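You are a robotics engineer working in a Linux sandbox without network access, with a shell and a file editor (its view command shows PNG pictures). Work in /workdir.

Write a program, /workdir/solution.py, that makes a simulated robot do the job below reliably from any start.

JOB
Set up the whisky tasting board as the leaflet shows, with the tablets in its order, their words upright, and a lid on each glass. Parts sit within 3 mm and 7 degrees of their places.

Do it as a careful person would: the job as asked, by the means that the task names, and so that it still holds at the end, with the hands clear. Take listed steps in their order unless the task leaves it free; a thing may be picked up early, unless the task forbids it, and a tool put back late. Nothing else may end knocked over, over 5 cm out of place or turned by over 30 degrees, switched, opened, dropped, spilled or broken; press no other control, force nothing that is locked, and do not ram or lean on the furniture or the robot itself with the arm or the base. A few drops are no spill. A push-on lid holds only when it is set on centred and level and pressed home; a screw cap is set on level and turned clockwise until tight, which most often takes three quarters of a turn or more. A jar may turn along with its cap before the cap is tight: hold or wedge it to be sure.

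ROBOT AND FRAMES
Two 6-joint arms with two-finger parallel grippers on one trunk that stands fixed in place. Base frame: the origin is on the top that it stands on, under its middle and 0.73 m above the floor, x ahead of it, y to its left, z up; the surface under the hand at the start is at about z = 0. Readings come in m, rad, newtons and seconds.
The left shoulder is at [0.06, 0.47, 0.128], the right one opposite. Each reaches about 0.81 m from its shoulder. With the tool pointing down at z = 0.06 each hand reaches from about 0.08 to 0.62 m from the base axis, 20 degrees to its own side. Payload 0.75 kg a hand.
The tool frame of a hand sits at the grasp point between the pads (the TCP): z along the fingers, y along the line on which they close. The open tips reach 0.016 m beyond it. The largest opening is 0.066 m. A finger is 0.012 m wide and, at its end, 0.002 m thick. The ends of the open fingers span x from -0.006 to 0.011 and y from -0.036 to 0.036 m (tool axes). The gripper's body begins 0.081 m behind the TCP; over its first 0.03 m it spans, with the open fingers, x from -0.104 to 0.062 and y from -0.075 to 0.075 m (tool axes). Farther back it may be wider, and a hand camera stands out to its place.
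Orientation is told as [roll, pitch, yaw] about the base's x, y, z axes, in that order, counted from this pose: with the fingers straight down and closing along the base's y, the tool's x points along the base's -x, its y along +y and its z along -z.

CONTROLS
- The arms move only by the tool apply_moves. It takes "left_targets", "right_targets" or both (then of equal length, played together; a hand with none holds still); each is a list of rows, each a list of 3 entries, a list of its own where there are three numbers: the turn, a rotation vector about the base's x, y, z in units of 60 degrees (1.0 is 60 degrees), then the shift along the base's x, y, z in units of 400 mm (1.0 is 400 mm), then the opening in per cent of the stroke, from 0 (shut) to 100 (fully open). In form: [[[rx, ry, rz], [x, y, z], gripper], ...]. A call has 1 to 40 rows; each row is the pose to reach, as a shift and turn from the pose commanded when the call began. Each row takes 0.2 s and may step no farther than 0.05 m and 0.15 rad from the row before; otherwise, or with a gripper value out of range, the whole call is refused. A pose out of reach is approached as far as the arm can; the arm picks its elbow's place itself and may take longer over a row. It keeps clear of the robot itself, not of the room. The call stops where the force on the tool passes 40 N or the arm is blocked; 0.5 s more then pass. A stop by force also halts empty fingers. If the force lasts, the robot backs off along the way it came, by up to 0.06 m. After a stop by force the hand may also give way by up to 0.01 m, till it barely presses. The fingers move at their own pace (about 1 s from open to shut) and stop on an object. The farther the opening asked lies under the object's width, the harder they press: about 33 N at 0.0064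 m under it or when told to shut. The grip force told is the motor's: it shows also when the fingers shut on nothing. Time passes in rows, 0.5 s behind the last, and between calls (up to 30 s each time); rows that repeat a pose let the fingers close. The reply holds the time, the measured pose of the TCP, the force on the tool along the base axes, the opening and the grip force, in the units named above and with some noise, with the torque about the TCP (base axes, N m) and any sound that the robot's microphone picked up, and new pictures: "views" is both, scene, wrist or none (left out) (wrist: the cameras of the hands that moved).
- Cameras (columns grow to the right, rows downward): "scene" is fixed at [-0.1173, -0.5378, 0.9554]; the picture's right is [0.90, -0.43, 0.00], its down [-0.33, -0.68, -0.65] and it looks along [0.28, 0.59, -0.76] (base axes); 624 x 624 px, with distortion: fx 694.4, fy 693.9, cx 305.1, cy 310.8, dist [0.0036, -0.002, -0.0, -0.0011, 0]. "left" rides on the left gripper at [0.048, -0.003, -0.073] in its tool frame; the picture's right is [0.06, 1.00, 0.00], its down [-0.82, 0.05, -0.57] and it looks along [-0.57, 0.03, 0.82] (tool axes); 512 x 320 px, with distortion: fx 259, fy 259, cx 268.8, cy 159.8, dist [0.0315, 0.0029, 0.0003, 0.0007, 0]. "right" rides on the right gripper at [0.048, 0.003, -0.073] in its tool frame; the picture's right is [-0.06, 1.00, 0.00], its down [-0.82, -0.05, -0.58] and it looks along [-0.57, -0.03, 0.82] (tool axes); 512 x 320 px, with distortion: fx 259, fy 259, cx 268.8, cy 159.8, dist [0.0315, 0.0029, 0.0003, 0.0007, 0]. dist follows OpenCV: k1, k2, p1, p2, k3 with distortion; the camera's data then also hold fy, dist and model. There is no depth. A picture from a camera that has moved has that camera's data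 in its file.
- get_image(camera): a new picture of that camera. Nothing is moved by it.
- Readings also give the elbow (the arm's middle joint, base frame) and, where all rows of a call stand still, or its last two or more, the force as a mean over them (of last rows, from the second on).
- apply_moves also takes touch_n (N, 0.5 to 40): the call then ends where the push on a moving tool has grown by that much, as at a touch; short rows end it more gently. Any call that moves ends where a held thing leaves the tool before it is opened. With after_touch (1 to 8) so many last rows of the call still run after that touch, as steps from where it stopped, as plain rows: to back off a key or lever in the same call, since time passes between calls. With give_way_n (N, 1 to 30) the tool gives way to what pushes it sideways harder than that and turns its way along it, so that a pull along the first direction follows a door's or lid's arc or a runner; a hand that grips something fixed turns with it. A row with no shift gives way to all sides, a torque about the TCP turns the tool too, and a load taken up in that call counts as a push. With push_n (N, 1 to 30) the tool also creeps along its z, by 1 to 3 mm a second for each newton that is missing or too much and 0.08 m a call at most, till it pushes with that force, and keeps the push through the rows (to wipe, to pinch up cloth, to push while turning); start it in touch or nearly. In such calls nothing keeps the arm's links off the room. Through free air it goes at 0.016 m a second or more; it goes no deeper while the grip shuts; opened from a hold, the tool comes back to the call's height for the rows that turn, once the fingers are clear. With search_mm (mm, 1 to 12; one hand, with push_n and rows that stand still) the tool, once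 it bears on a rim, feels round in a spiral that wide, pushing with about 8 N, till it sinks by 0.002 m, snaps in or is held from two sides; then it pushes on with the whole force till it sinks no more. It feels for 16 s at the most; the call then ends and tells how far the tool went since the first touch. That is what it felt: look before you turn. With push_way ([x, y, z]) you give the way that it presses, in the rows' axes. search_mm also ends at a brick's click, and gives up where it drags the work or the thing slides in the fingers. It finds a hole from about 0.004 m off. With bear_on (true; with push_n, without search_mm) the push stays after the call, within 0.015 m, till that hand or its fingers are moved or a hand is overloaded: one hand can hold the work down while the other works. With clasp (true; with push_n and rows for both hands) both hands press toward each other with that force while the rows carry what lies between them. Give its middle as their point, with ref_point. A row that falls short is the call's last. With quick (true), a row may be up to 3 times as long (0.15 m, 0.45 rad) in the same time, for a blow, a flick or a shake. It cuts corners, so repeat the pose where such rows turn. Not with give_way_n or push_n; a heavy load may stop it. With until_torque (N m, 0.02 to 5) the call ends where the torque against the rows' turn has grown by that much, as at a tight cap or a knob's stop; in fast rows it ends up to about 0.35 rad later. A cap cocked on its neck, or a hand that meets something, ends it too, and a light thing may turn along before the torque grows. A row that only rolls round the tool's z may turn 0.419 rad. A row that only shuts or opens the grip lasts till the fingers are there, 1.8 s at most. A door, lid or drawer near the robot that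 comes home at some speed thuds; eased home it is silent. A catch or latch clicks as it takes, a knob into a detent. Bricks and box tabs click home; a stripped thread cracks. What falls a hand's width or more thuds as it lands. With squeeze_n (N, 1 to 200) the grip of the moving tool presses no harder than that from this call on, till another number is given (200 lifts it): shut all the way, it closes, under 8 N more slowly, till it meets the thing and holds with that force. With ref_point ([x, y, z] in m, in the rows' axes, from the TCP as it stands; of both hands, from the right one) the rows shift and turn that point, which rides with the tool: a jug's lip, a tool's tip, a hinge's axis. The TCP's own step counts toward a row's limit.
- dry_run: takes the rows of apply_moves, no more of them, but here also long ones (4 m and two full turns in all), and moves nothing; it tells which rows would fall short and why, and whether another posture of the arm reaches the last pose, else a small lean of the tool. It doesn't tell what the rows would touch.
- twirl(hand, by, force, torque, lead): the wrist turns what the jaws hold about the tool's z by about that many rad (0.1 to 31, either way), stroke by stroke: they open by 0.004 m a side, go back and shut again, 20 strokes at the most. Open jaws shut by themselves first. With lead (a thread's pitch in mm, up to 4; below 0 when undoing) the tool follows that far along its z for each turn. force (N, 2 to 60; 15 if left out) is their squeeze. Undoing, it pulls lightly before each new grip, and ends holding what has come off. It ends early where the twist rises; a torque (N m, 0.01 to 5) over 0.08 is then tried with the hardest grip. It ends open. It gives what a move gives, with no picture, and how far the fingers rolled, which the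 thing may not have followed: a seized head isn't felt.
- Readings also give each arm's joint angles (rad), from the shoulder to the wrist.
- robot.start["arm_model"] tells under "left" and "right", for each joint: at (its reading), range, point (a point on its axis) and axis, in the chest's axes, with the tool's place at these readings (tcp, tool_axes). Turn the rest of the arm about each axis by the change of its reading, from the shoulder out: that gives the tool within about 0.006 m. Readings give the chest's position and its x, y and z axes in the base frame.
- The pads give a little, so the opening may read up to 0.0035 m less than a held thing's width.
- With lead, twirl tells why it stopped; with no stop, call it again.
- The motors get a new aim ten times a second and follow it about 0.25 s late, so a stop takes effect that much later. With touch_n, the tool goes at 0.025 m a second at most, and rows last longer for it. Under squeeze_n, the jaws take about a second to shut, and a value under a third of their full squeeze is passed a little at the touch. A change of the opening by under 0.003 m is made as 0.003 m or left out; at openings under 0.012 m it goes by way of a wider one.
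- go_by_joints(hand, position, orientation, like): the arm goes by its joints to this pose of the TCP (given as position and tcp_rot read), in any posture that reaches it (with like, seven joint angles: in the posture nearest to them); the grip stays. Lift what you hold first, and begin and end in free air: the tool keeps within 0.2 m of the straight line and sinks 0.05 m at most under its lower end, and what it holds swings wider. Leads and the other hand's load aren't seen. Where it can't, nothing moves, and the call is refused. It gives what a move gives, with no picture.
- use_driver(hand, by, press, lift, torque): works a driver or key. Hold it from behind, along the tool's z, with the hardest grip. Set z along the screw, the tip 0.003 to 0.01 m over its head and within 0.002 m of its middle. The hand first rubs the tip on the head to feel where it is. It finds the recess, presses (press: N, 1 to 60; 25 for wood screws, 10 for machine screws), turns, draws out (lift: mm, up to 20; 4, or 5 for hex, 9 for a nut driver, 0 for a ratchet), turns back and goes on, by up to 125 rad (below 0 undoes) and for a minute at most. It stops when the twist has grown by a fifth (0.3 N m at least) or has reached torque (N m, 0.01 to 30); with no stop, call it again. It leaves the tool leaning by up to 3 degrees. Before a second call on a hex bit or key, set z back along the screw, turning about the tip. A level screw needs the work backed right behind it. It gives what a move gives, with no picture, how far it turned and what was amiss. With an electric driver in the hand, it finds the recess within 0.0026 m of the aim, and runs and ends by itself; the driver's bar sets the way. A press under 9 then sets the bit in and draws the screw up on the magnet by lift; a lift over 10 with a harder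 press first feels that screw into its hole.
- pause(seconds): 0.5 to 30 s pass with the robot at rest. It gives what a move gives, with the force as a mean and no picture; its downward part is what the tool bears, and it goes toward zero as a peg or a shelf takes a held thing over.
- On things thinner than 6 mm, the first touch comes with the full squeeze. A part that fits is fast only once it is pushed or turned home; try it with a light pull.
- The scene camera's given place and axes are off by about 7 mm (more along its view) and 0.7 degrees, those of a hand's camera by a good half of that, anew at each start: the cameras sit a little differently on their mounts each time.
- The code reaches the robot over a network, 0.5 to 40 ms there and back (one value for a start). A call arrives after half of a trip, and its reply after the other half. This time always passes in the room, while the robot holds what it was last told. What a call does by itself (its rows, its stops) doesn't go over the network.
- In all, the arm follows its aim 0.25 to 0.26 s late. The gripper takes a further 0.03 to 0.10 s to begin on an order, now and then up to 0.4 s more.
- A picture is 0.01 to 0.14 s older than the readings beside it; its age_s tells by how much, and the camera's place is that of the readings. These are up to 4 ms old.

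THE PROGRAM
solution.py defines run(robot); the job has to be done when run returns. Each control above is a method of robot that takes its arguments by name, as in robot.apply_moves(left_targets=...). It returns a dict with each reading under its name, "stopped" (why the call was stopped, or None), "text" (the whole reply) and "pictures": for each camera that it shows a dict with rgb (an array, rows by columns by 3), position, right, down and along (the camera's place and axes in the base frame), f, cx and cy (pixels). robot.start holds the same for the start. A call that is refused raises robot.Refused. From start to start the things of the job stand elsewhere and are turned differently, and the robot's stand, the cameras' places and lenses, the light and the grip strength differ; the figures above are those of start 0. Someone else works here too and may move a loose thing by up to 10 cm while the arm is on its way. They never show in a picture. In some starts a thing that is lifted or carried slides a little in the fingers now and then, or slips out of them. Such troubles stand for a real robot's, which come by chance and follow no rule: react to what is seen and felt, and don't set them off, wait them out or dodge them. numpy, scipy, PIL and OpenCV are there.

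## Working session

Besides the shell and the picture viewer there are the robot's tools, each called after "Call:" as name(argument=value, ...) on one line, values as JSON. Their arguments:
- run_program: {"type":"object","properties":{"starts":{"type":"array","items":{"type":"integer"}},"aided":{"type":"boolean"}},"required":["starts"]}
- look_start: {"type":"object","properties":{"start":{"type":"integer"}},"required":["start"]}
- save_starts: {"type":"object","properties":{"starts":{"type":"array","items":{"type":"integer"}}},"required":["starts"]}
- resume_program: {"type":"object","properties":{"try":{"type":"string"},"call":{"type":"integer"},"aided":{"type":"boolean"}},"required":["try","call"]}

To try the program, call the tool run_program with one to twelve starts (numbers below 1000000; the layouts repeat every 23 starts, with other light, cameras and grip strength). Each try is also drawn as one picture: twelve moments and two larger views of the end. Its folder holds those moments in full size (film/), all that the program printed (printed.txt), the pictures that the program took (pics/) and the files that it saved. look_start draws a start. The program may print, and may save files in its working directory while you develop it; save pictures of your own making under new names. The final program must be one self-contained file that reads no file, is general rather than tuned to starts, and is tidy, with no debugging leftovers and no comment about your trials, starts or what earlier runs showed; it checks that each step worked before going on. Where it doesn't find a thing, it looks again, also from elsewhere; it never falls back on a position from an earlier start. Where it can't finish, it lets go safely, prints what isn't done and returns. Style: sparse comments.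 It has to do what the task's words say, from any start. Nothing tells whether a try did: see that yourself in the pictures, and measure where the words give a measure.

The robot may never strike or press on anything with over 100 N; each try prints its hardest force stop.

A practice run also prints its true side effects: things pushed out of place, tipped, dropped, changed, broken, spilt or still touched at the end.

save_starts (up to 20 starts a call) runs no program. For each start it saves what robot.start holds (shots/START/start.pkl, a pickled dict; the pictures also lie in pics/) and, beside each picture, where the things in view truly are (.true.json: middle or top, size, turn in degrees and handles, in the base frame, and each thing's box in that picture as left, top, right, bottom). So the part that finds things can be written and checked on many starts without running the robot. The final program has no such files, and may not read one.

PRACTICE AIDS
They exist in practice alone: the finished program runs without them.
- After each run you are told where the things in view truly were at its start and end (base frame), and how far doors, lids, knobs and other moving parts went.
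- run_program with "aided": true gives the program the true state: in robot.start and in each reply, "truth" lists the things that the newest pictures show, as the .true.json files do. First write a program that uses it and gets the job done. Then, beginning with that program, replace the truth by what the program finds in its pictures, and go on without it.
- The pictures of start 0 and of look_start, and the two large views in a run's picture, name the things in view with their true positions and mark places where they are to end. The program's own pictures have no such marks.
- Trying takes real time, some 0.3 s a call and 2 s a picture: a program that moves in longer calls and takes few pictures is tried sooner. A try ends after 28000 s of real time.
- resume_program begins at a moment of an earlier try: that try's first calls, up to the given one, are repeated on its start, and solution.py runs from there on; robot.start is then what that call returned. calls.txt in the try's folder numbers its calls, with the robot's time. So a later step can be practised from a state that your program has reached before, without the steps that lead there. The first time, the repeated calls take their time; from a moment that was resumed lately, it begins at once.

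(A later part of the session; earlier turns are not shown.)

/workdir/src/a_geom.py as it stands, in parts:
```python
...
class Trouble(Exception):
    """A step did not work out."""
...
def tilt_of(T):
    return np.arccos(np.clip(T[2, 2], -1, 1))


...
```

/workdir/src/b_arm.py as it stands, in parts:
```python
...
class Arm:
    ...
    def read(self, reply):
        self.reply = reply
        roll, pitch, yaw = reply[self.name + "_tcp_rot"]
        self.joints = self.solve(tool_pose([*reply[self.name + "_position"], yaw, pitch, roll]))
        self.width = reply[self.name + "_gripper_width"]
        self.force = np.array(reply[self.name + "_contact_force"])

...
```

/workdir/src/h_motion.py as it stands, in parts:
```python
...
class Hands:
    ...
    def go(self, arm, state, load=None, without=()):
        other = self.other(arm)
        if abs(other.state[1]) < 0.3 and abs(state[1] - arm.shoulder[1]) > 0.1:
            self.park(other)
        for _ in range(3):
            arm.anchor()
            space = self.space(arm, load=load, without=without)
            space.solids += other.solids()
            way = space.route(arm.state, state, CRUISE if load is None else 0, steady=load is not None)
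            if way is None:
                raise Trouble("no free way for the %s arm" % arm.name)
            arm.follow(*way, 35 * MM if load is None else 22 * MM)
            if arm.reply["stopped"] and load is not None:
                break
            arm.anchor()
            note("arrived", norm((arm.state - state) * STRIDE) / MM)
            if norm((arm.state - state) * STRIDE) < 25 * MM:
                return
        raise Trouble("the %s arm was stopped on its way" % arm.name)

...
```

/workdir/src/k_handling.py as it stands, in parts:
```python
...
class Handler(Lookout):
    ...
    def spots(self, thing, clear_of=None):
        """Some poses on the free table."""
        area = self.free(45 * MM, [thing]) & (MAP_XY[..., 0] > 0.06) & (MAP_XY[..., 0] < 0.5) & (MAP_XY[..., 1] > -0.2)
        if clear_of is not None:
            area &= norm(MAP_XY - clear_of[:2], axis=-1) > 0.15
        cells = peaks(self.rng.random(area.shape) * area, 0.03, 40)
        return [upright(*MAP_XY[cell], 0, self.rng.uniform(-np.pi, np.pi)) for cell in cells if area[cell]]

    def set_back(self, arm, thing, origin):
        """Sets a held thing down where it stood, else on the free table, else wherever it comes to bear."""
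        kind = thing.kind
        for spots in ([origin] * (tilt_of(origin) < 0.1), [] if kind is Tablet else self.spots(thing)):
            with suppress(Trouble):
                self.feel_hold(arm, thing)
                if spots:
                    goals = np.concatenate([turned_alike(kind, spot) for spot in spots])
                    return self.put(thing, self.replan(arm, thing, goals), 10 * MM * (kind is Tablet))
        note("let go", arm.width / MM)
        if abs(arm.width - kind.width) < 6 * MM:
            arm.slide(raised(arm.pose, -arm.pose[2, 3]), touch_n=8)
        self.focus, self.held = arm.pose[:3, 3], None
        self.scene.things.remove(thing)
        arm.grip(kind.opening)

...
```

```bash
cd /workdir && cat src/i_plan.py src/e_shapes.py; cat dev/lib.py dev/wrap.py dev/build.py
```

```text
# ---------------------------------------------------------------- choosing grips

PAD = np.array([3.2, 0, 8]) * MM
PITCHES = np.array([0, 10, -10, 20, -20, 30, -30, 40, -40, 48, -48]) * DEG

Plan = namedtuple("Plan", "cost arm grip goal")


def load_of(kind, grip):
    return np.c_[carry(grip, kind.balls[:, :3]), kind.balls[:, 3]]


def turned_alike(kind, pose):
    """The poses in which a thing looks as it does in this one."""
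    return pose @ np.array(headings(round(2 * np.pi / (kind.heading or 15 * DEG))))


def grips_of(kind, pose):
    """Poses of a thing in the tool's frame for each way to take it with the fingers closing level."""
    lines = (pose[:3, :3] @ turn(2, kind.closings))[..., 0]
    lines = lines[abs(lines[:, 2]) < 0.12]
    angles = grid(np.arctan2(lines[:, 1], lines[:, 0]) - np.pi / 2, PITCHES, [0])
    tools = tool_pose(np.c_[np.tile(carry(pose, Z[None] * kind.waist), (len(angles), 1)), angles]) @ shift(-PAD)
    grips = inverse(tools) @ pose
    return grips[gaps_at(kind.solids, inverse(grips), hand_balls(kind.opening)) > 0]


def stance_costs(space, kind, tools, easy_pitch=35 * DEG):
    """How awkward it is to work at these tool poses; infinite where there is no room."""
    costs = np.full(len(tools), np.inf)
    states = space.arm.state_of(tools)
    room = space.room(states)
    ok = np.flatnonzero((room > 1.5 * MM) & (abs(states[:, 4]) < 52 * DEG) & (abs(states[:, 5]) < 35 * DEG))
    if len(ok):
        around = np.stack([backed(tools[ok], kind.hover), backed(tools[ok], kind.hover / 2), raised(tools[ok], kind.depth + 25 * MM)])
        room = np.minimum(room[ok], space.room(space.arm.state_of(around)).min(0) - 2 * MM)
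        joints = space.arm.joints_for(tools[ok])
        costs[ok] = np.where(room > 1.5 * MM, 14 * MM / np.clip(room, MM, 14 * MM) - 1, np.inf)
        costs[ok] += (states[ok, 4] / easy_pitch) ** 2 + 0.2 * (joints[:, 5] / (150 * DEG)) ** 2
        costs[ok] += np.maximum(joints[:, 1] / (20 * DEG) - 1.5, 0) ** 2 + np.maximum(3.5 - joints[:, 2] / (15 * DEG), 0) ** 2
        for failure in space.arm.failures:
            costs[ok] += 1.5 * np.exp(-(norm((states[ok] - failure) * STRIDE, axis=1) / 0.04) ** 2)
    return costs


def plan_moves(spaces, kind, pose, goals, easy_pitch):
    """The ways to bring a thing from its pose to one of the goals with one grip, the best first."""
    plans = []
    grips = grips_of(kind, pose)
    for space in spaces:
        takes = stance_costs(space, kind, pose @ inverse(grips))
        usable = np.flatnonzero(np.isfinite(takes))
        if len(usable):
            tools = goals[None] @ inverse(grips[usable])[:, None]
            _, first, index = np.unique(tools.round(3).reshape(-1, 16) + 0.0, return_index=True, return_inverse=True, axis=0)
            puts = stance_costs(space, kind, tools.reshape(-1, 4, 4)[first], easy_pitch)[index].reshape(tools.shape[:2])
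            swing = space.arm.state_of(tools)[..., 3] - space.arm.state_of(pose @ inverse(grips[usable]))[:, None, 3]
            costs = takes[usable, None] + puts + 0.1 * abs(swing)
            plans += [Plan(costs[i, j], space.arm, grips[usable[i]], goals[j]) for i, j in enumerate(costs.argmin(1))]
    return sorted((plan for plan in plans if np.isfinite(plan.cost)), key=lambda plan: plan.cost)


# ---------------------------------------------------------------- the things, in mm

BOARD_TOP = 24
STATIONS = (-125, -45, 35)
GLASS_ROW, SLOT_ROW, JUG_SPOT = 18, -40, 122


def board_outline():
    outline = Outline()

    def border(x, y, half_x, half_y, step, side):
        for way, long, short in ((X, half_y, half_x), (Y, half_x, half_y)):
            for out in (way, -way):
                middle, run = np.array([x, y, BOARD_TOP]) + out * short, np.cross(Z, out) * (long - 2)
                outline.straight([(0, -1), (0, 0), (-1, 0)], middle - run, middle + run, out * side, Z,
                                 max(2, int(2 * long / step)), kind=FALL, inner=True)

    border(0, 0, 170, 56, 6, 1)
    for x, y, radius in [(x, GLASS_ROW, 27.5) for x in STATIONS] + [(JUG_SPOT, 0, 26.5)]:
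        outline.sweep([(0, -1), (0, 0), (-1, 0)], (circle(radius, BOARD_TOP, 40) + [x, y, 0]) * MM,
                      -circle(1, 0, 40), Z, kind=FALL, inner=True)
    for x in STATIONS:
        border(x, SLOT_ROW, 22.8, 3.8, 3.5, -1)
    return outline


def fingers_outline(width):
    outline = Outline()
    for corners in finger_outlines(width):
        for ends, count in zip(([0, 1], [1, 2], [2, 3]), (24, 6, 24)):
            outline.tube(corners[ends] / MM, 0, count)
    return outline


BOARD_OUTLINE = board_outline()


def ring(radius, z):
    return circle(radius, z, 40)[np.r_[:40, 0]]


def ball_ring(radius, z, size, count=8):
    return np.c_[circle(radius, z, count), np.full(count, size)] * MM


class Kind:
    """What the parts of one sort share. A part's origin is the middle of its underside.

    It is held at the height waist, where it is width wide, with the fingers closing along one of closings.
    It repeats itself after a turn by heading, and sinks by depth into its place.
    A find counts when its score and its support add up to proof.
    """
    heading = None
    proof = 1.2
    closings = np.arange(0, 360, 15) * DEG
    depth = 10 * MM
    hover = 45 * MM


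BOWL = [(13, 47), (22, 55), (27.9, 76), (23.6, 100), (20.8, 123)]


class Glass(Kind):
    name = "glass"
    height, waist, width, opening, squeeze = 125 * MM, 76 * MM, 55 * MM, 66 * MM, 20
    hover, proof = 68 * MM, 0.88
    body = outline = Outline().tube(ring(20.55, 125.4), 0, 60, DARK_LINE).flank(BOWL, 20, ANY_LINE)
    in_hand = Outline().tube(ring(20.55, 125.4), 0, 60, DARK_LINE).tube(ring(7.9, 43.7), 0, 30, THIN_LINE).flank(BOWL, 12, ANY_LINE)
    side_outline = Outline().flank(BOWL, 20).tube([(0, 0, 10), (0, 0, 36)], 2.2, 8).tube(ring(26, 1), 0, 30)
    lying = frame(turn(1, 88.5 * DEG), (-0.062, 0, 0.026))
    solids = [Solid(np.eye(4), 0, 0.1, 0.028), Solid(np.eye(4), 0.1, 0.125, 0.0235)]
    balls = np.vstack([beads((0, 0, 76, 29), (0, 0, 106, 26), 2), beads((0, 0, 15, 8), (0, 0, 45, 16), 2), ball_ring(22, 4, 4, 12)])


class Lid(Kind):
    name = "lid"
    height, waist, width, opening, squeeze = 25 * MM, 20 * MM, 15 * MM, 34 * MM, 20
    depth = 7 * MM
    body = outline = in_hand = (Outline().rims([(17, 6.5), (24, 6.5), (23.1, 8.8), (8, 8.8)], 48, inner=True)
                                .flank([(8, 11), (8, 21)], 5).rims([(8, 20), (8, 22.7), (6.2, 25), (0, 25)], 20))
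    solids = [Solid(np.eye(4), 0, 0.01, 0.024), Solid(np.eye(4), 0, 0.025, 0.008)]
    balls = np.vstack([ball_ring(21, 6, 4, 12), ball_ring(13, 4, 4, 6)])


JUG_LIP = [(22 * np.cos(a), 22 * np.sin(a)) for a in np.radians(np.arange(-120, 121, 30))]
JUG_LIP = np.c_[[(-28, 0), (-26, -4.5), (-19, -12.5)] + JUG_LIP + [(-19, 12.5), (-26, 4.5), (-28, 0)], np.full(15, 67.3)]
JUG_HANDLE = [(26, 0, 62.5), (33, 0, 63.5), (39, 0, 58.5), (41.5, 0, 50), (39, 0, 41), (30, 0, 31)]


class Jug(Kind):
    name = "jug"
    height, waist, width, opening, squeeze = 68 * MM, 30 * MM, 48 * MM, 64 * MM, 20
    hover, proof = 58 * MM, 1.1
    closings = np.add.outer([90, 270], np.arange(-36, 37, 12)).ravel() * DEG
    heading = 2 * np.pi
    body = Outline().tube(ring(22, 67.3), 0, 40).flank([(25, 3), (25, 32)], 6)
    outline = in_hand = (Outline().tube(JUG_LIP, 0, 60).flank([(25, 3), (25, 32)], 8).flank([(24.6, 36), (21.5, 53)], 4)
                         .rims([(0, 0), (24, 0), (25, 1.5), (25, 30)], 30).tube(JUG_HANDLE, 3.2, 14))
    solids = [Solid(np.eye(4), 0, 0.068, 0.025), Solid(shift([0.0085, 0, 0]), 0.025, 0.068, 0.005, (0.0315, 0))]
    balls = np.vstack([ball_ring(20, 5, 5, 12), beads((0, 0, 26, 26), (0, 0, 50, 28), 2), beads((33, 0, 38, 10), (36, 0, 58, 10), 2)])


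def tablet_outline(bottom):
    """The edges of a tablet that stands this deep in a slot."""
    def section(a, b):
        return (np.array([(1, -1), (1, 1), (-1, 1), (-1, -1), (1, -1), (1, 1)]) * [a - 0.2, b - 0.2]).tolist()

    outline = Outline().straight(section(22, 3), (0, 0, bottom + 2), (0, 0, 42), X, Y, 14)
    for corners, run, outward, count in ((section(3, 22), 20 * X, Y, 16), (section(22, 22), 1.5 * Y, X, 2)):
        outline.straight(corners[:4], 22 * Z - run, 22 * Z + run, outward, Z, count, inner=True)
        if not bottom:
            outline.straight(corners[2:], 22 * Z - run, 22 * Z + run, outward, Z, count)
    return outline


class Tablet(Kind):
    name = "tablet"
    height, waist, width, opening, squeeze = 44 * MM, 31 * MM, 43 * MM, 54 * MM, 20
    closings = np.array([0, np.pi])
    depth = 15 * MM
    heading = np.pi
    outline, in_hand = tablet_outline(15), tablet_outline(0)
    solids = [Solid(np.eye(4), 0, 0.044, 0, (0.022, 0.003))]
    balls = np.vstack([beads((-18, 0, z, 4), (18, 0, z, 4), 5) for z in (4, 22)])


LEAN = frame(turn(0, 63 * DEG))
LEAFLET = Outline()
for ends in ([(-205, 0, 0), (205, 0, 0)], [(-210, 5, 0), (-210, 292, 0)], [(210, 5, 0), (210, 292, 0)]):
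    LEAFLET.tube(carry(LEAN, np.array(ends, float)), 0, 40)
LEAFLET_SOLIDS = [Solid(LEAN @ shift([0, 0.1485, 0]), -0.05, 0.001, 0, (0.21, 0.1485)), block((-0.21, 0.11, 0), (0.21, 0.2, 0.2))]
LEAFLET_TABLETS = np.array([(-76, 61.5, 0), (-47.5, 57.5, 0), (-18.5, 52.5, 0)]) * MM
import glob,pickle,sys,os,json,time
sys.path.insert(0,'/workdir/tmp')
from mo import montage
def note(*a):
    with np.printoptions(precision=2,suppress=True,linewidth=200): print(*['%.2f'%x if isinstance(x,float) else x for x in a])
for _f in sorted(glob.glob('/workdir/src/*.py')): exec(compile(open(_f).read(),_f,'exec'))
np.set_printoptions(precision=2,suppress=True,linewidth=200)
class Still:
    def __init__(s,start): s.start=start
def load(run):
    L=pickle.load(open(glob.glob(f'/workdir/runs/{run}*/log.pkl')[0] if not os.path.exists(f'/workdir/runs/{run}/log.pkl') else f'/workdir/runs/{run}/log.pkl','rb'))
    for n,k,o in L:
        for p in o.get('pictures',{}).values():
            if p['rgb'].ndim<3: p['rgb']=cv2.imdecode(p['rgb'],1)
    return L
def shot(s): return pickle.load(open(f'/workdir/shots/{s}/start.pkl','rb'))
def truth(s):
    T={}
    for c in('scene','left','right'):
        for t in json.load(open(f'/workdir/shots/{s%23}/pics/000_{c}.true.json'))['things']: T[t['name'],tuple(t['centre'])]=t
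    return list(T.values())
def views_of(L):
    R=Still(L[0][2]);A={h:Arm(R,h) for h in('left','right')};V=[]
    for i,(n,k,o) in enumerate(L):
        if n=='apply_moves':
            for h,p in o.get('pictures',{}).items():
                if h in A: A[h].read(o);v=View(A[h],p);v.i=i;v.o=o;V.append(v)
    return A,V
def bgr(v,gain=1): return np.clip(v.image[...,::-1]*gain,0,255).astype(np.uint8).copy()
def draw(im,v,outline,pose,k=1,col=(255,0,255),camera=None,off=(0,0)):
    T=inverse(v.pose if camera is None else camera)@pose;P,M,K=outline.seen_from(inverse(T)[:3,3]);uv=v.pixels(carry(T,P));ok=v.shows(uv)
    for u in uv[ok]: cv2.circle(im,tuple((((u-off+.5)*k-.5)*16).astype(int)),12,col,-1,cv2.LINE_AA,4)
    return im
def crop(v,outline,pose,size=400,gain=1.3,camera=None,both=False):
    T=inverse(v.pose if camera is None else camera)@pose;uv=v.pixels(carry(T,outline.seen_from(inverse(T)[:3,3])[0]));uv=np.clip(uv,0,v.size);c=(uv.min(0)+uv.max(0))/2;R=np.ptp(uv,axis=0).max()*.6+4;k=size/2/R;off=c-R
    im=cv2.warpAffine(bgr(v,gain),np.array([[k,0,k*(.5-off[0])-.5],[0,k,k*(.5-off[1])-.5]]),(size,size),flags=cv2.INTER_CUBIC);raw=im.copy()
    draw(im,v,outline,pose,k,camera=camera,off=off);cv2.putText(im,str(getattr(v,'i','')),(3,14),0,.5,(0,255,255));return np.hstack([raw,im]) if both else im
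def survey(k):
    A,V=views_of(load(f'010_start{k}'));B,c=pickle.load(open('/workdir/tmp/cal.pkl','rb'))[k]
    for h,a in A.items(): a.offsets,a.mount,a.seat=c[h]
    for v in V: v.place()
    return A,V,B
SURVEYS=(25,26,28,31,32,36,37,38,40,44)
def calibrated(run,k,upto=10**9):
    A,V=views_of(load(run));arms=list(A.values());b=[t for t in truth(k) if t['name']=='tasting board'][0];TB=upright(*b['centre'][:2],0,b['yaw']*DEG)
    W=[v for v in V if v.width>.06 and v.i<upto];S=[s for s in[sight_board(v,[TB],True)[1] for v in W] if s]
    F=[sight_fingers([v for v in W if v.arm is a]) for a in arms];B,m=calibrate(arms,TB,S,F)
    for v in V: v.place();v.maps={}
    return A,V,B
def plane(views,T,us,vs,med=True):
    P=carry(T,grid(vs,us,[0])[:,[1,0,2]]).reshape(len(vs),len(us),3);C=[]
    for v in views:
        c,ok=colours_at(v,P,-1);C.append(np.where(ok[...,None],c,np.nan))
    return np.nan_to_num(np.nanmedian(C,0))[...,::-1].astype(np.uint8).copy()
import warnings;warnings.simplefilter('ignore')
def restored(run,state=-1):
    """arms (calibrated as in the run), views by call number, board, marks by call number"""
    A,V=views_of(load(run));M,S=pickle.load(open(f'/workdir/runs/{run}/marks.pkl','rb'));c,B=S[state][:2]
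    for h,a in A.items(): a.offsets,a.mount,a.seat=c[h]
    for v in V: v.place()
    K={}
    for m in M: K.setdefault(m[0],[]).append(m[3])
    return A,{v.i:v for v in V},B,K
def delta(A,B): return np.r_[Rotation.from_matrix(B[:3,:3]@A[:3,:3].T).as_rotvec()/DEG,(B-A)[:3,3]/MM].round(1)
def mark(*a): return ''
def dump(w): return ' '.join('%s%s'%(t.name,(t.pose[:3,3]/MM).round().astype(int)) for t in w.scene.things)
def surveyed(run,quiet=True):
    """a Job as it was after the survey, worked out anew from the run's views and calibration"""
    global note
    A,V,B,K=restored(run,0);N=open(f'/workdir/runs/{run}/notes.txt').read().splitlines();n=int([l for l in N if 'STATE' in l][0].split()[0])
    L=load(run);J=Job(Still(L[0][2]));J.arms=[A['left'],A['right']];J.lens={a:View(a,L[0][2]['pictures'][a.name]) for a in J.arms}
    for a in J.arms: a.read(L[n][2])
    W=[v for i,v in V.items() if i<=n];J.look_round=lambda:W;J.calibrate=lambda v:0;J.scene.board=B;old=note
    if quiet: note=lambda*a:0
    J.survey();note=old;J.V,J.K,J.W=V,K,W
    return J


# ---- development wrapper
import pickle as _pickle, traceback as _tb
_notes=[]
class _Rec:
    def __init__(s,r): s._r=r; s.start=r.start; s.Refused=r.Refused; s.log=[('start',{},dict(r.start))]
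    def __getattr__(s,n):
        f=getattr(s._r,n)
        def g(**k):
            try: o=f(**k)
            except s.Refused as e:
                s.log.append((n,k,{'refused':str(e)})); raise
            s.log.append((n,k,dict(o)))
            if 'truth' in o: s.truth=o['truth']
            return o
        return g
_rec=None
def note(*a):
    with np.printoptions(precision=2,suppress=True,linewidth=200):
        _notes.append('%d '%(len(_rec.log)-1 if _rec else 0)+' '.join('%.2f'%x if isinstance(x,float) else str(x) for x in a))
_marks=[];_states=[]
def delta(A,B):
    """world-axis rotation (deg) and shift (mm) from A to B"""
    return np.r_[Rotation.from_matrix(B[:3,:3]@A[:3,:3].T).as_rotvec()/DEG,(B-A)[:3,3]/MM].round(1)
def mark(view,outline,pose):
    T=inverse(view.pose)@pose;uv=view.pixels(carry(T,outline.seen_from(inverse(T)[:3,3])[0]))
    _marks.append((len(_rec.log)-1 if _rec else 0,view.arm.name,uv[view.shows(uv)].astype(np.float32),pose));return ''
def dump(w):
    _states.append(({a.name:(a.offsets,a.mount,a.seat) for a in w.arms},w.scene.board));return ' '.join('%s%s'%(t.name,(t.pose[:3,3]/MM).round().astype(int)) for t in w.scene.things)
_run=run
def run(robot):
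    global _rec
    _rec=_Rec(robot)
    try: _run(_rec)
    except Exception:
        _notes.append(_tb.format_exc()); raise
    finally:
        open('notes.txt','w').write('\n'.join(_notes)+'\n')
        for n,k,o in _rec.log:
            o.pop('text',None)
            if 'pictures' in o: o['pictures']={c:{a:(cv2.imencode('.png',b)[1] if a=='rgb' else b) for a,b in p.items()} for c,p in o['pictures'].items()}
        _pickle.dump(_rec.log,open('log.pkl','wb'));_pickle.dump((_marks,_states),open('marks.pkl','wb'))
"""build.py [final] | build.py exp FILE : writes solution.py"""
import sys,glob,re,json
src=sorted(glob.glob('/workdir/src/*.py'))
s=''.join(open(f).read() for f in src)
if sys.argv[1:2]==['final']:
    s=re.sub(r'(?m)^ *note\(.*\n','',s)
else:
    if sys.argv[1:2]==['exp']:
        T={}
        for k in range(23):
            d={}
            for c in('scene','left','right'):
                for t in json.load(open(f'/workdir/shots/{k}/pics/000_{c}.true.json'))['things']: d[t['name'],tuple(t['centre'])]={a:t[a] for a in('name','centre','size','yaw','tilt','foot_top_z')}
            T[k]=list(d.values())
        s+='\nTRUTH=%r\n'%T+''.join(open(f).read() for f in sys.argv[2:])
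    s+=open('/workdir/dev/wrap.py').read()
compile(s,'solution.py','exec')
open('/workdir/solution.py','w').write(s);print(len(s.splitlines()),'lines')
```

```bash
cd /workdir && python3 - <<'E'
p='src/k_handling.py';s=open(p).read()
s=s.replace("for spots in ([origin] * (tilt_of(origin) < 0.1), [] if kind is Tablet else self.spots(thing)):","for spots in ([origin] if tilt_of(origin) < 0.1 else [], [] if kind is Tablet else self.spots(thing)):")
open(p,'w').write(s)
p='src/h_motion.py';s=open(p).read()
s=s.replace("""            if arm.reply["stopped"] and load is not None:
                break
""","""            if arm.reply["stopped"] and load is not None:
                raise Trouble("carrying was stopped: %s" % arm.reply["stopped"])
""")
open(p,'w').write(s)
E
python3 dev/build.py; grep -E "anchor|REPLAN|PLACED|board again|misfits" runs/017_start74/notes.txt | cut -c1-150; tail -22 runs/017_start74/notes.txt | cut -c1-170; for k in 82 84 85; do grep -B6 "STOPPED" runs/017_start$k/notes.txt | cut -c1-170; done
```

```text
2012 lines
1 anchor right False [-1.   0.3 -0.1  0.6  0.7 -9.4]
18 anchor left False [ 0.5  0.8 -0.   0.9 -0.6 -3.1]
76 misfits 21 [1.75 3.14 3.29]
111 PLACED yellow tablet [-0.2 -0.3 -0.5  0.8 -0.4 -1.2]
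150 PLACED red tablet [-0.2  0.1 -0.3 -0.3  0.3 -0.4]
185 PLACED blue tablet [ 0.1 -0.2 -0.1 -0.2 -0.1 -0.2]
230 PLACED glass [-0.3 -0.1  0.  -0.6 -0.6 -0.9]
262 PLACED glass [ 0.3 -0.4 -0.1  0.1 -0.2 -1. ]
328 PLACED glass [ 0.4 -0.1 -0.1  0.6  0.3 -1. ]
372 PLACED lid [ 0.1  0.1  0.2 -0.5  0.2  1. ]
433 PLACED lid [-0.   0.9  0.8  0.6 -1.4  0.8]
472 PLACED lid [ 0.9  1.1 -0.5 -0.9  0.7  1.4]
502 PLACED jug [-0.1 -0.4  0.   0.2 -0.5  1.6]
514 board again 0.66 2270 [-0.1 -0.1 -0.   0.2 -0.1 -0.2]
514 PLACED yellow tablet [-0.1 -0.1 -0.1 -0.1 -1.3 -0.9]
514 PLACED red tablet [-0.  -0.1  0.2 -0.5 -0.5  0.9]
514 PLACED blue tablet [-0.1 -0.2  0.1 -0.1 -0.2 -0.4]
514 PLACED lid [-0.  -0.1 -0.  -0.6  0.4  1.7]
514 PLACED lid [ 0.5 -0.1 -0.  -0.1  0.5  1.6]
514 PLACED lid [-0.   0.2 -0.   0.2 -1.4  1.7]
514 PLACED jug [-0.1 -0.3 -1.3  0.1 -0.1  2.5]
503 arrived 6.49
505 arrived 5.73
507 arrived 4.89
509 arrived 6.09
511 arrived 8.13
513 arrived 5.81
514 board again 0.66 2270 [-0.1 -0.1 -0.   0.2 -0.1 -0.2]
514 refit yellow tablet [0.96, 0.96] 192 [-0.1 -0.1 -0.1 -0.1 -1.3 -0.9] 
514 PLACED yellow tablet [-0.1 -0.1 -0.1 -0.1 -1.3 -0.9]
514 refit red tablet [0.98, 0.97] 192 [-0.  -0.1  0.2 -0.5 -0.5  0.9] 
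514 PLACED red tablet [-0.  -0.1  0.2 -0.5 -0.5  0.9]
514 refit blue tablet [0.99, 0.99] 192 [-0.1 -0.2  0.1 -0.1 -0.2 -0.4] 
514 PLACED blue tablet [-0.1 -0.2  0.1 -0.1 -0.2 -0.4]
514 refit lid [0.94, 0.94] 324 [-0.  -0.1 -0.  -0.6  0.4  1.7] 
514 PLACED lid [-0.  -0.1 -0.  -0.6  0.4  1.7]
514 refit lid [0.96, 0.95] 342 [ 0.5 -0.1 -0.  -0.1  0.5  1.6] 
514 PLACED lid [ 0.5 -0.1 -0.  -0.1  0.5  1.6]
514 refit lid [0.96, 0.96] 314 [-0.   0.2 -0.   0.2 -1.4  1.7] 
514 PLACED lid [-0.   0.2 -0.   0.2 -1.4  1.7]
514 refit jug [0.94, 0.94] 335 [-0.1 -0.3 -1.3  0.1 -0.1  2.5] 
514 PLACED jug [-0.1 -0.3 -1.3  0.1 -0.1  2.5]
515 arrived 2.03
410   step 0.00 [ 0.1 -0.  -0.1 -0.   0.2 -2.6] [-0.8  0.1  1.5] 0.00
411 refit lid [0.99, 0.99] 78 [ 0.1 -0.  -0.   0.2 -0.3 -0.6] 
411 in tool [-0.  -0.  -0.  -0.9 -0.1 -1.8]
412 gripped 14.60 19.80 [ 0.   0.1  0.3 -0.   0.3 -2.9]
414   slid? 0.78 72 0.78 72 [0. 0. 0. 0. 0. 0.]
414 in hand lid 0.97 72 [ 0.1 -0.4  0.   0.6 -0.1  0. ] 14.60 
415 STOPPED left stopped in row 9 (left hand): the held thing left the tool; the commanded pose is now the measured one []
235 in tool [-0.6 -1.  -0.4 -2.6  0.8 -3.8]
236 gripped 54.80 18.90 [ 0.5  0.5 -0.2  0.1  0.9 -3.1]
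238   slid? 0.54 102 0.55 102 [-0.  -0.1  0.2  0.2 -0.1 -0. ]
238   slid? 0.54 102 0.55 102 [-0.  -0.1  0.2  0.2 -0.1 -0. ]
238 in hand glass 0.72 102 [0.1 0.  0.2 0.4 0.8 0.3] 54.70 
238 foot 56 [-1.   1.4  0. ] 1.8307413
239 STOPPED left stopped in row 10 (left hand): the held thing left the tool; the commanded pose is now the measured one []
195 refit glass [0.84, 0.83] 84 [-0.  -0.4  0.   1.  -0.   1.3] 
195 in tool [-0.2 -0.9 -0.1 -2.1  0.2 -2.6]
196 gripped 55.50 19.20 [-0.1  0.5 -0.2 -0.7  0.5 -1.6]
198   slid? 0.76 94 0.76 94 [0. 0. 0. 0. 0. 0.]
198 in hand glass 0.92 94 [-0.3 -0.   0.   0.1 -0.1  0. ] 55.50 
198 foot 62 [-0.6  0.2  0. ] 1.8107188
199 STOPPED left stopped in row 8 (left hand): the held thing left the tool; the commanded pose is now the measured one []
```

Call:
run_program(starts=[82,84,85])

```text
start 82: the program ran to its end; ended at 704 s after 496 calls; force stops 0; side effects: none; picture: runs/018_start82/film.png
truly, at the start (base frame, m): tasting board middle [0.374, 0.202, 0.012], turned -87.0 degrees; nosing glass middle [0.565, 0.449, 0.063], turned -18.0 degrees; nosing lid middle [0.269, -0.069, 0.013], turned -109.0 degrees; yellow tablet middle [0.213, 0.27, 0.027], turned -90.0 degrees; nosing glass middle [0.439, 0.517, 0.063], turned -164.0 degrees; nosing lid middle [0.085, 0.226, 0.013], turned 170.0 degrees; red tablet middle [0.213, 0.2, 0.027], turned -90.0 degrees; nosing glass middle [0.382, -0.115, 0.063], turned -171.0 degrees; nosing lid middle [0.177, -0.068, 0.013], turned -92.0 degrees; blue tablet middle [0.213, 0.34, 0.027], turned -90.0 degrees; little jug middle [0.141, 0.076, 0.034], turned -25.0 degrees; perished seal middle [0.408, -0.49, 0.004], turned 90.0 degrees; optic top middle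 [0.408, -0.41, 0.01], turned 90.0 degrees; sight glass middle [0.408, -0.33, 0.026], turned 90.0 degrees; new seal middle [0.278, -0.49, 0.004], turned 90.0 degrees; optic leaflet middle [0.577, -0.37, 0.133], turned -90.0 degrees
truly, at the end (base frame, m): tasting board middle [0.374, 0.201, 0.012], turned -87.0 degrees; nosing glass middle [0.391, 0.247, 0.077], turned -14.0 degrees; nosing lid middle [0.386, 0.327, 0.145], turned -104.0 degrees; yellow tablet middle [0.327, 0.324, 0.031], turned -88.0 degrees; nosing glass middle [0.393, 0.168, 0.077], turned -147.0 degrees; nosing lid middle [0.394, 0.167, 0.145], turned 171.0 degrees; red tablet middle [0.331, 0.244, 0.031], turned -88.0 degrees; nosing glass middle [0.386, 0.326, 0.077], turned -173.0 degrees; nosing lid middle [0.39, 0.248, 0.145], turned -90.0 degrees; blue tablet middle [0.335, 0.164, 0.031], turned -87.0 degrees; little jug middle [0.381, 0.068, 0.048], turned -86.0 degrees; optic top middle [0.408, -0.41, 0.01], turned 90.0 degrees; sight glass middle [0.408, -0.33, 0.026], turned 90.0 degrees; new seal middle [0.278, -0.49, 0.004], turned 90.0 degrees; perished seal middle [0.408, -0.49, 0.004], turned 90.0 degrees; optic leaflet middle [0.577, -0.37, 0.133], turned -90.0 degrees

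start 84: the program ran to its end; ended at 624 s after 439 calls; force stops 0; side effects: none; picture: runs/018_start84/film.png
truly, at the start (base frame, m): tasting board middle [0.364, 0.255, 0.012], turned -89.0 degrees; nosing glass middle [0.131, 0.338, 0.063], turned 22.0 degrees; nosing lid middle [0.073, 0.113, 0.013], turned 104.0 degrees; yellow tablet middle [0.213, 0.32, 0.027], turned -90.0 degrees; nosing glass middle [0.331, 0.487, 0.063], turned -136.0 degrees; nosing lid middle [0.2, 0.149, 0.013], turned -166.0 degrees; red tablet middle [0.213, 0.25, 0.027], turned -90.0 degrees; nosing glass middle [0.38, 0.006, 0.063], turned -69.0 degrees; nosing lid middle [0.179, 0.068, 0.013], turned -5.0 degrees; blue tablet middle [0.213, 0.39, 0.027], turned -90.0 degrees; little jug middle [0.239, -0.068, 0.034], turned 51.0 degrees; perished seal middle [0.408, -0.44, 0.004], turned 90.0 degrees; optic top middle [0.408, -0.36, 0.01], turned 90.0 degrees; new seal middle [0.278, -0.44, 0.004], turned 90.0 degrees; optic leaflet middle [0.577, -0.32, 0.133], turned -90.0 degrees; sight glass middle [0.408, -0.28, 0.026], turned 90.0 degrees
truly, at the end (base frame, m): tasting board middle [0.364, 0.255, 0.012], turned -89.0 degrees; nosing glass middle [0.381, 0.379, 0.077], turned 113.0 degrees; nosing lid middle [0.382, 0.379, 0.145], turned 104.0 degrees; yellow tablet middle [0.323, 0.379, 0.031], turned -89.0 degrees; nosing glass middle [0.382, 0.219, 0.077], turned -136.0 degrees; nosing lid middle [0.382, 0.3, 0.145], turned -166.0 degrees; red tablet middle [0.324, 0.299, 0.031], turned -90.0 degrees; nosing glass middle [0.382, 0.301, 0.077], turned -68.0 degrees; nosing lid middle [0.382, 0.22, 0.145], turned -4.0 degrees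; blue tablet middle [0.324, 0.219, 0.031], turned -89.0 degrees; little jug middle [0.365, 0.122, 0.048], turned -89.0 degrees; new seal middle [0.278, -0.44, 0.004], turned 90.0 degrees; perished seal middle [0.408, -0.44, 0.004], turned 90.0 degrees; optic top middle [0.408, -0.36, 0.01], turned 90.0 degrees; sight glass middle [0.408, -0.28, 0.026], turned 90.0 degrees; optic leaflet middle [0.577, -0.32, 0.133], turned -90.0 degrees

start 85: the program ran to its end; ended at 999 s after 510 calls; force stops 0; side effects: none; picture: runs/018_start85/film.png
truly, at the start (base frame, m): tasting board middle [0.384, 0.223, 0.012], turned -104.0 degrees; nosing glass middle [0.296, 0.508, 0.063], turned 75.0 degrees; nosing lid middle [0.343, -0.013, 0.013], turned 93.0 degrees; yellow tablet middle [0.263, 0.32, 0.027], turned -90.0 degrees; nosing glass middle [0.44, 0.456, 0.063], turned -42.0 degrees; nosing lid middle [0.117, 0.347, 0.013], turned 130.0 degrees; red tablet middle [0.263, 0.25, 0.027], turned -90.0 degrees; nosing glass middle [0.445, -0.054, 0.063], turned -40.0 degrees; nosing lid middle [0.141, 0.061, 0.013], turned -171.0 degrees; blue tablet middle [0.263, 0.39, 0.027], turned -90.0 degrees; little jug middle [0.163, -0.058, 0.034], turned 166.0 degrees; perished seal middle [0.458, -0.44, 0.004], turned 90.0 degrees; new seal middle [0.328, -0.44, 0.004], turned 90.0 degrees; optic top middle [0.458, -0.36, 0.01], turned 90.0 degrees; sight glass middle [0.458, -0.28, 0.026], turned 90.0 degrees; optic leaflet middle [0.627, -0.32, 0.133], turned -90.0 degrees
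truly, at the end (base frame, m): tasting board middle [0.383, 0.223, 0.012], turned -104.0 degrees; nosing glass middle [0.41, 0.263, 0.077], turned 31.0 degrees; nosing lid middle [0.343, -0.013, 0.013], turned 93.0 degrees; yellow tablet middle [0.375, 0.354, 0.031], turned -104.0 degrees; nosing glass middle [0.392, 0.186, 0.077], turned -38.0 degrees; nosing lid middle [0.117, 0.347, 0.013], turned 130.0 degrees; red tablet middle [0.355, 0.277, 0.031], turned -104.0 degrees; nosing glass middle [0.419, 0.018, 0.028], turned 165.0 degrees; nosing lid middle [0.141, 0.061, 0.013], turned -171.0 degrees; blue tablet middle [0.336, 0.199, 0.031], turned -104.0 degrees; little jug middle [0.163, -0.058, 0.034], turned 166.0 degrees; new seal middle [0.328, -0.44, 0.004], turned 90.0 degrees; perished seal middle [0.458, -0.44, 0.004], turned 90.0 degrees; optic top middle [0.458, -0.36, 0.01], turned 90.0 degrees; sight glass middle [0.458, -0.28, 0.026], turned 90.0 degrees; optic leaflet middle [0.627, -0.32, 0.133], turned -90.0 degrees
Stopped: no way was found to bring the glass 1. Not done: glass 1, lid on glass 3, lid on glass 2, lid on glass 1, jug.
```

```bash
cd /workdir && python3 dev/sum.py 018 | cut -c1-900; cat runs/018_start85/printed.txt | head -20; grep -nE "STATE|lying|TROUBLE|MOVE|let go" runs/018_start85/notes.txt | cut -c1-260 | head -60
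```

```text
018_start82 76:yel v-1 114:red v-0 153:blu v-1 191:gla <207 slid 15deg 23mm s0.71> v0 232:gla v1 267:gla~R v-0 299:gla v0 331:lid v1 371:lid v1 407:lid v0 444:jug v2
018_start84 75:yel v-2 113:red v-1 150:blu v-0 186:gla v-0 219:gla v-0 254:gla v0 286:lid v1 320:lid v1 358:lid v1 389:jug <400 slid 4deg 1mm s0.69> v2
018_start85 76:yel v-1 117:red v-2 151:blu v-1 185:gla v-0 222:gla 
   [235 STOPPED left stopped in row 17 (left hand): the held thing left the tool; the commanded pose is now the measured one []] 
   [235 TROUBLE carrying was stopped: stopped in row 17 (left hand): the held thing left the tool; the commanded pose is now the measured one] 
   [235 let go 0.00] <252 refit 3mm s0.08> <252 refit 4mm s0.11> 252:gla <261 refit 1mm s0.53> 
   [265 STOPPED left stopped in row 7 (left hand): the held thing left the tool; the commanded pose is now the measured one []] 
   [265 TROUBLE carrying was stopped: stopped in row 7 (left hand): the held thing left the tool; the commanded pose is now the measured one] 
   [265 let go 0.00] <282 refit 3mm s0.11> <282 refit 3mm s0.09> 
   [282 TROUBLE no way was found to bring the glass 2] 
   [297 TROUBLE no way was found to bring the glass 2] 
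   [311 TROUBLE no way was found to bring the glass 2] 
   [325 TROUBLE no way was found to bring the glass 2] 
   [339 TROUBLE no way was found to bring the glass 2] 
   [354 TROUBLE no way was found to bring the glass 2] 
   [368 TROUBLE no way was found to bring the glass 2] 382:gla~ <392 slid 8deg 8mm s0.60> v3 <407 refit 2mm s0.54> 407:gla <409 refit 6mm s0.89> v0 
   [447 TROUBLE no way was found to bring the glass 1] <463 refit 3mm s0.35> <463 refit 0mm s0.00> <509 refit 7mm s0.11> 
   [509 TROUBLE no way was found to bring the glass 1]
Stopped: no way was found to bring the glass 1. Not done: glass 1, lid on glass 3, lid on glass 2, lid on glass 1, jug.
67:76 STATE yellow tablet[258 321   5] red tablet[258 251   5] blue tablet[258 391   5] glass[434 458   1] glass[291 509   0] glass[441 -52   1] lid[340 -12   2] lid[137  62   0] lid[112 348   0] jug[170 -60   2]
68:76 MOVE yellow tablet left 1.24 pitch -0.00 -0.02 from [257.97 321.02   5.01] to [370.58 355.33   9.  ] True
114:117 MOVE red tablet left 0.82 pitch -0.00 0.11 from [258.31 250.92   5.  ] to [351.58 277.62   9.  ] True
153:151 MOVE blue tablet left 0.81 pitch -0.00 0.02 from [258.07 391.07   4.99] to [332.57 199.91   9.  ] True
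192:185 MOVE glass left 0.01 pitch -0.00 -0.27 from [434.2  458.11   0.63] to [388.91 186.13  14.  ] True
236:222 MOVE glass left 0.06 pitch 0.00 -0.08 from [290.84 508.66  -0.46] to [406.94 264.51  14.  ] True
252:235 TROUBLE carrying was stopped: stopped in row 17 (left hand): the held thing left the tool; the commanded pose is now the measured one
253:235 let go 0.00
266:252 lying? glass [471. 400.] 5 0.38 0.67
267:252 lying? glass [501. 373.] 25 0.26 0.32
268:252 lying? glass [483. 328.] 28 0.25 0.33
269:252 lying? glass [297. 265.] 7 0.24 0.33
270:252 STATE yellow tablet[369 356   9] red tablet[351 278   9] blue tablet[332 200   9] glass[388 186  14] glass[441 -52   1] lid[340 -12   2] lid[137  62   0] lid[111 348  -1] jug[170 -60   2] glass[431 352  25]
271:252 MOVE glass left 3.47 pitch -30.00 -29.97 from [440.77 -52.43   1.27] to [406.9  264.23  14.  ] True
287:265 TROUBLE carrying was stopped: stopped in row 7 (left hand): the held thing left the tool; the commanded pose is now the measured one
288:265 let go 0.00
303:282 lying? glass [414.  16.] 8 0.31 0.58
304:282 lying? glass [ 423. -311.] 10 0.30 0.61
305:282 lying? glass [ 393. -242.] 9 0.26 0.34
306:282 lying? glass [ 393. -212.] 9 0.23 0.38
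307:282 STATE yellow tablet[369 356   9] red tablet[351 278   9] blue tablet[332 200   9] glass[388 187  14] lid[340 -12   1] lid[137  62  -1] lid[111 348  -1] jug[171 -60   2] glass[431 352  25] glass[ 437 -374   26]
308:282 TROUBLE no way was found to bring the glass 2
320:297 STATE yellow tablet[370 355   9] red tablet[351 278   9] blue tablet[332 200   9] glass[388 186  14] lid[341 -10   1] lid[137  62  -1] lid[112 348  -1] jug[171 -60   2] glass[431 350  24] glass[ 437 -374   26]
321:297 TROUBLE no way was found to bring the glass 2
332:311 STATE yellow tablet[370 356   9] red tablet[351 278   9] blue tablet[332 200   9] glass[388 187  14] lid[341 -10   1] lid[137  62  -1] lid[112 347   0] jug[171 -60   2] glass[431 351  25] glass[ 437 -374   26]
333:311 TROUBLE no way was found to bring the glass 2
344:325 STATE yellow tablet[369 356   9] red tablet[351 278   9] blue tablet[332 200   9] glass[388 186  14] lid[341 -10   1] lid[137  62  -1] lid[112 348   0] jug[171 -60   2] glass[430 351  26] glass[ 437 -374   26]
345:325 TROUBLE no way was found to bring the glass 2
356:339 STATE yellow tablet[369 356   9] red tablet[351 278   9] blue tablet[332 200   9] glass[388 187  14] lid[339 -13   0] lid[137  62  -1] lid[112 348   0] jug[171 -60   2] glass[430 351  27] glass[ 437 -374   26]
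357:339 TROUBLE no way was found to bring the glass 2
367:354 STATE yellow tablet[369 355   9] red tablet[350 278   9] blue tablet[331 200   9] glass[388 186  14] lid[339 -13   0] lid[137  62  -1] lid[112 348   0] jug[171 -60   2] glass[429 350  27] glass[ 437 -374   26]
368:354 TROUBLE no way was found to bring the glass 2
379:368 STATE yellow tablet[370 356   9] red tablet[351 278   9] blue tablet[332 200   9] glass[388 187  14] lid[339 -13   0] lid[137  62  -1] lid[112 348   0] jug[171 -60   2] glass[429 350  28] glass[ 437 -374   26]
380:368 TROUBLE no way was found to bring the glass 2
390:382 STATE yellow tablet[370 355   9] red tablet[351 278   9] blue tablet[332 200   9] glass[388 186  14] lid[339 -13   0] lid[137  62  -1] lid[112 348   0] jug[171 -60   2] glass[430 349  30] glass[ 437 -374   26]
391:382 MOVE glass left 11.00 pitch 48.00 -41.95 from [430.04 349.23  29.88] to [414. 472.   0.] False
423:407 MOVE glass left 0.11 pitch 0.00 0.10 from [417.49 474.27   2.02] to [407.14 263.99  14.  ] True
470:447 TROUBLE no way was found to bring the glass 1
485:463 lying? glass [321.  22.] 11 0.30 0.33
486:463 lying? glass [576. -41.] 22 0.27 0.33
487:463 lying? glass [ 426. -326.] 10 0.24 0.24
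488:463 lying? glass [ 336. -392.] 26 0.24 0.32
489:463 STATE yellow tablet[370 355   9] red tablet[351 278   9] blue tablet[332 200   9] glass[388 186  14] lid[340 -12   1] lid[137  62  -1] lid[112 348   0] jug[170 -61   2] glass[407 264  14]
519:509 lying? glass [414.  19.] 8 0.30 0.65
520:509 lying? glass [375.  19.] 16 0.23 0.36
521:509 lying? glass [300. 271.] 7 0.23 0.31
522:509 lying? glass [309. 238.] 9 0.22 0.27
523:509 STATE yellow tablet[370 356   9] red tablet[351 278   9] blue tablet[332 200   9] glass[388 187  14] lid[340 -12   1] lid[138  62   1] lid[112 348   0] jug[170 -60   1] glass[407 264  14] glass[402 -41  26]
524:509 TROUBLE no way was found to bring the glass 1
```

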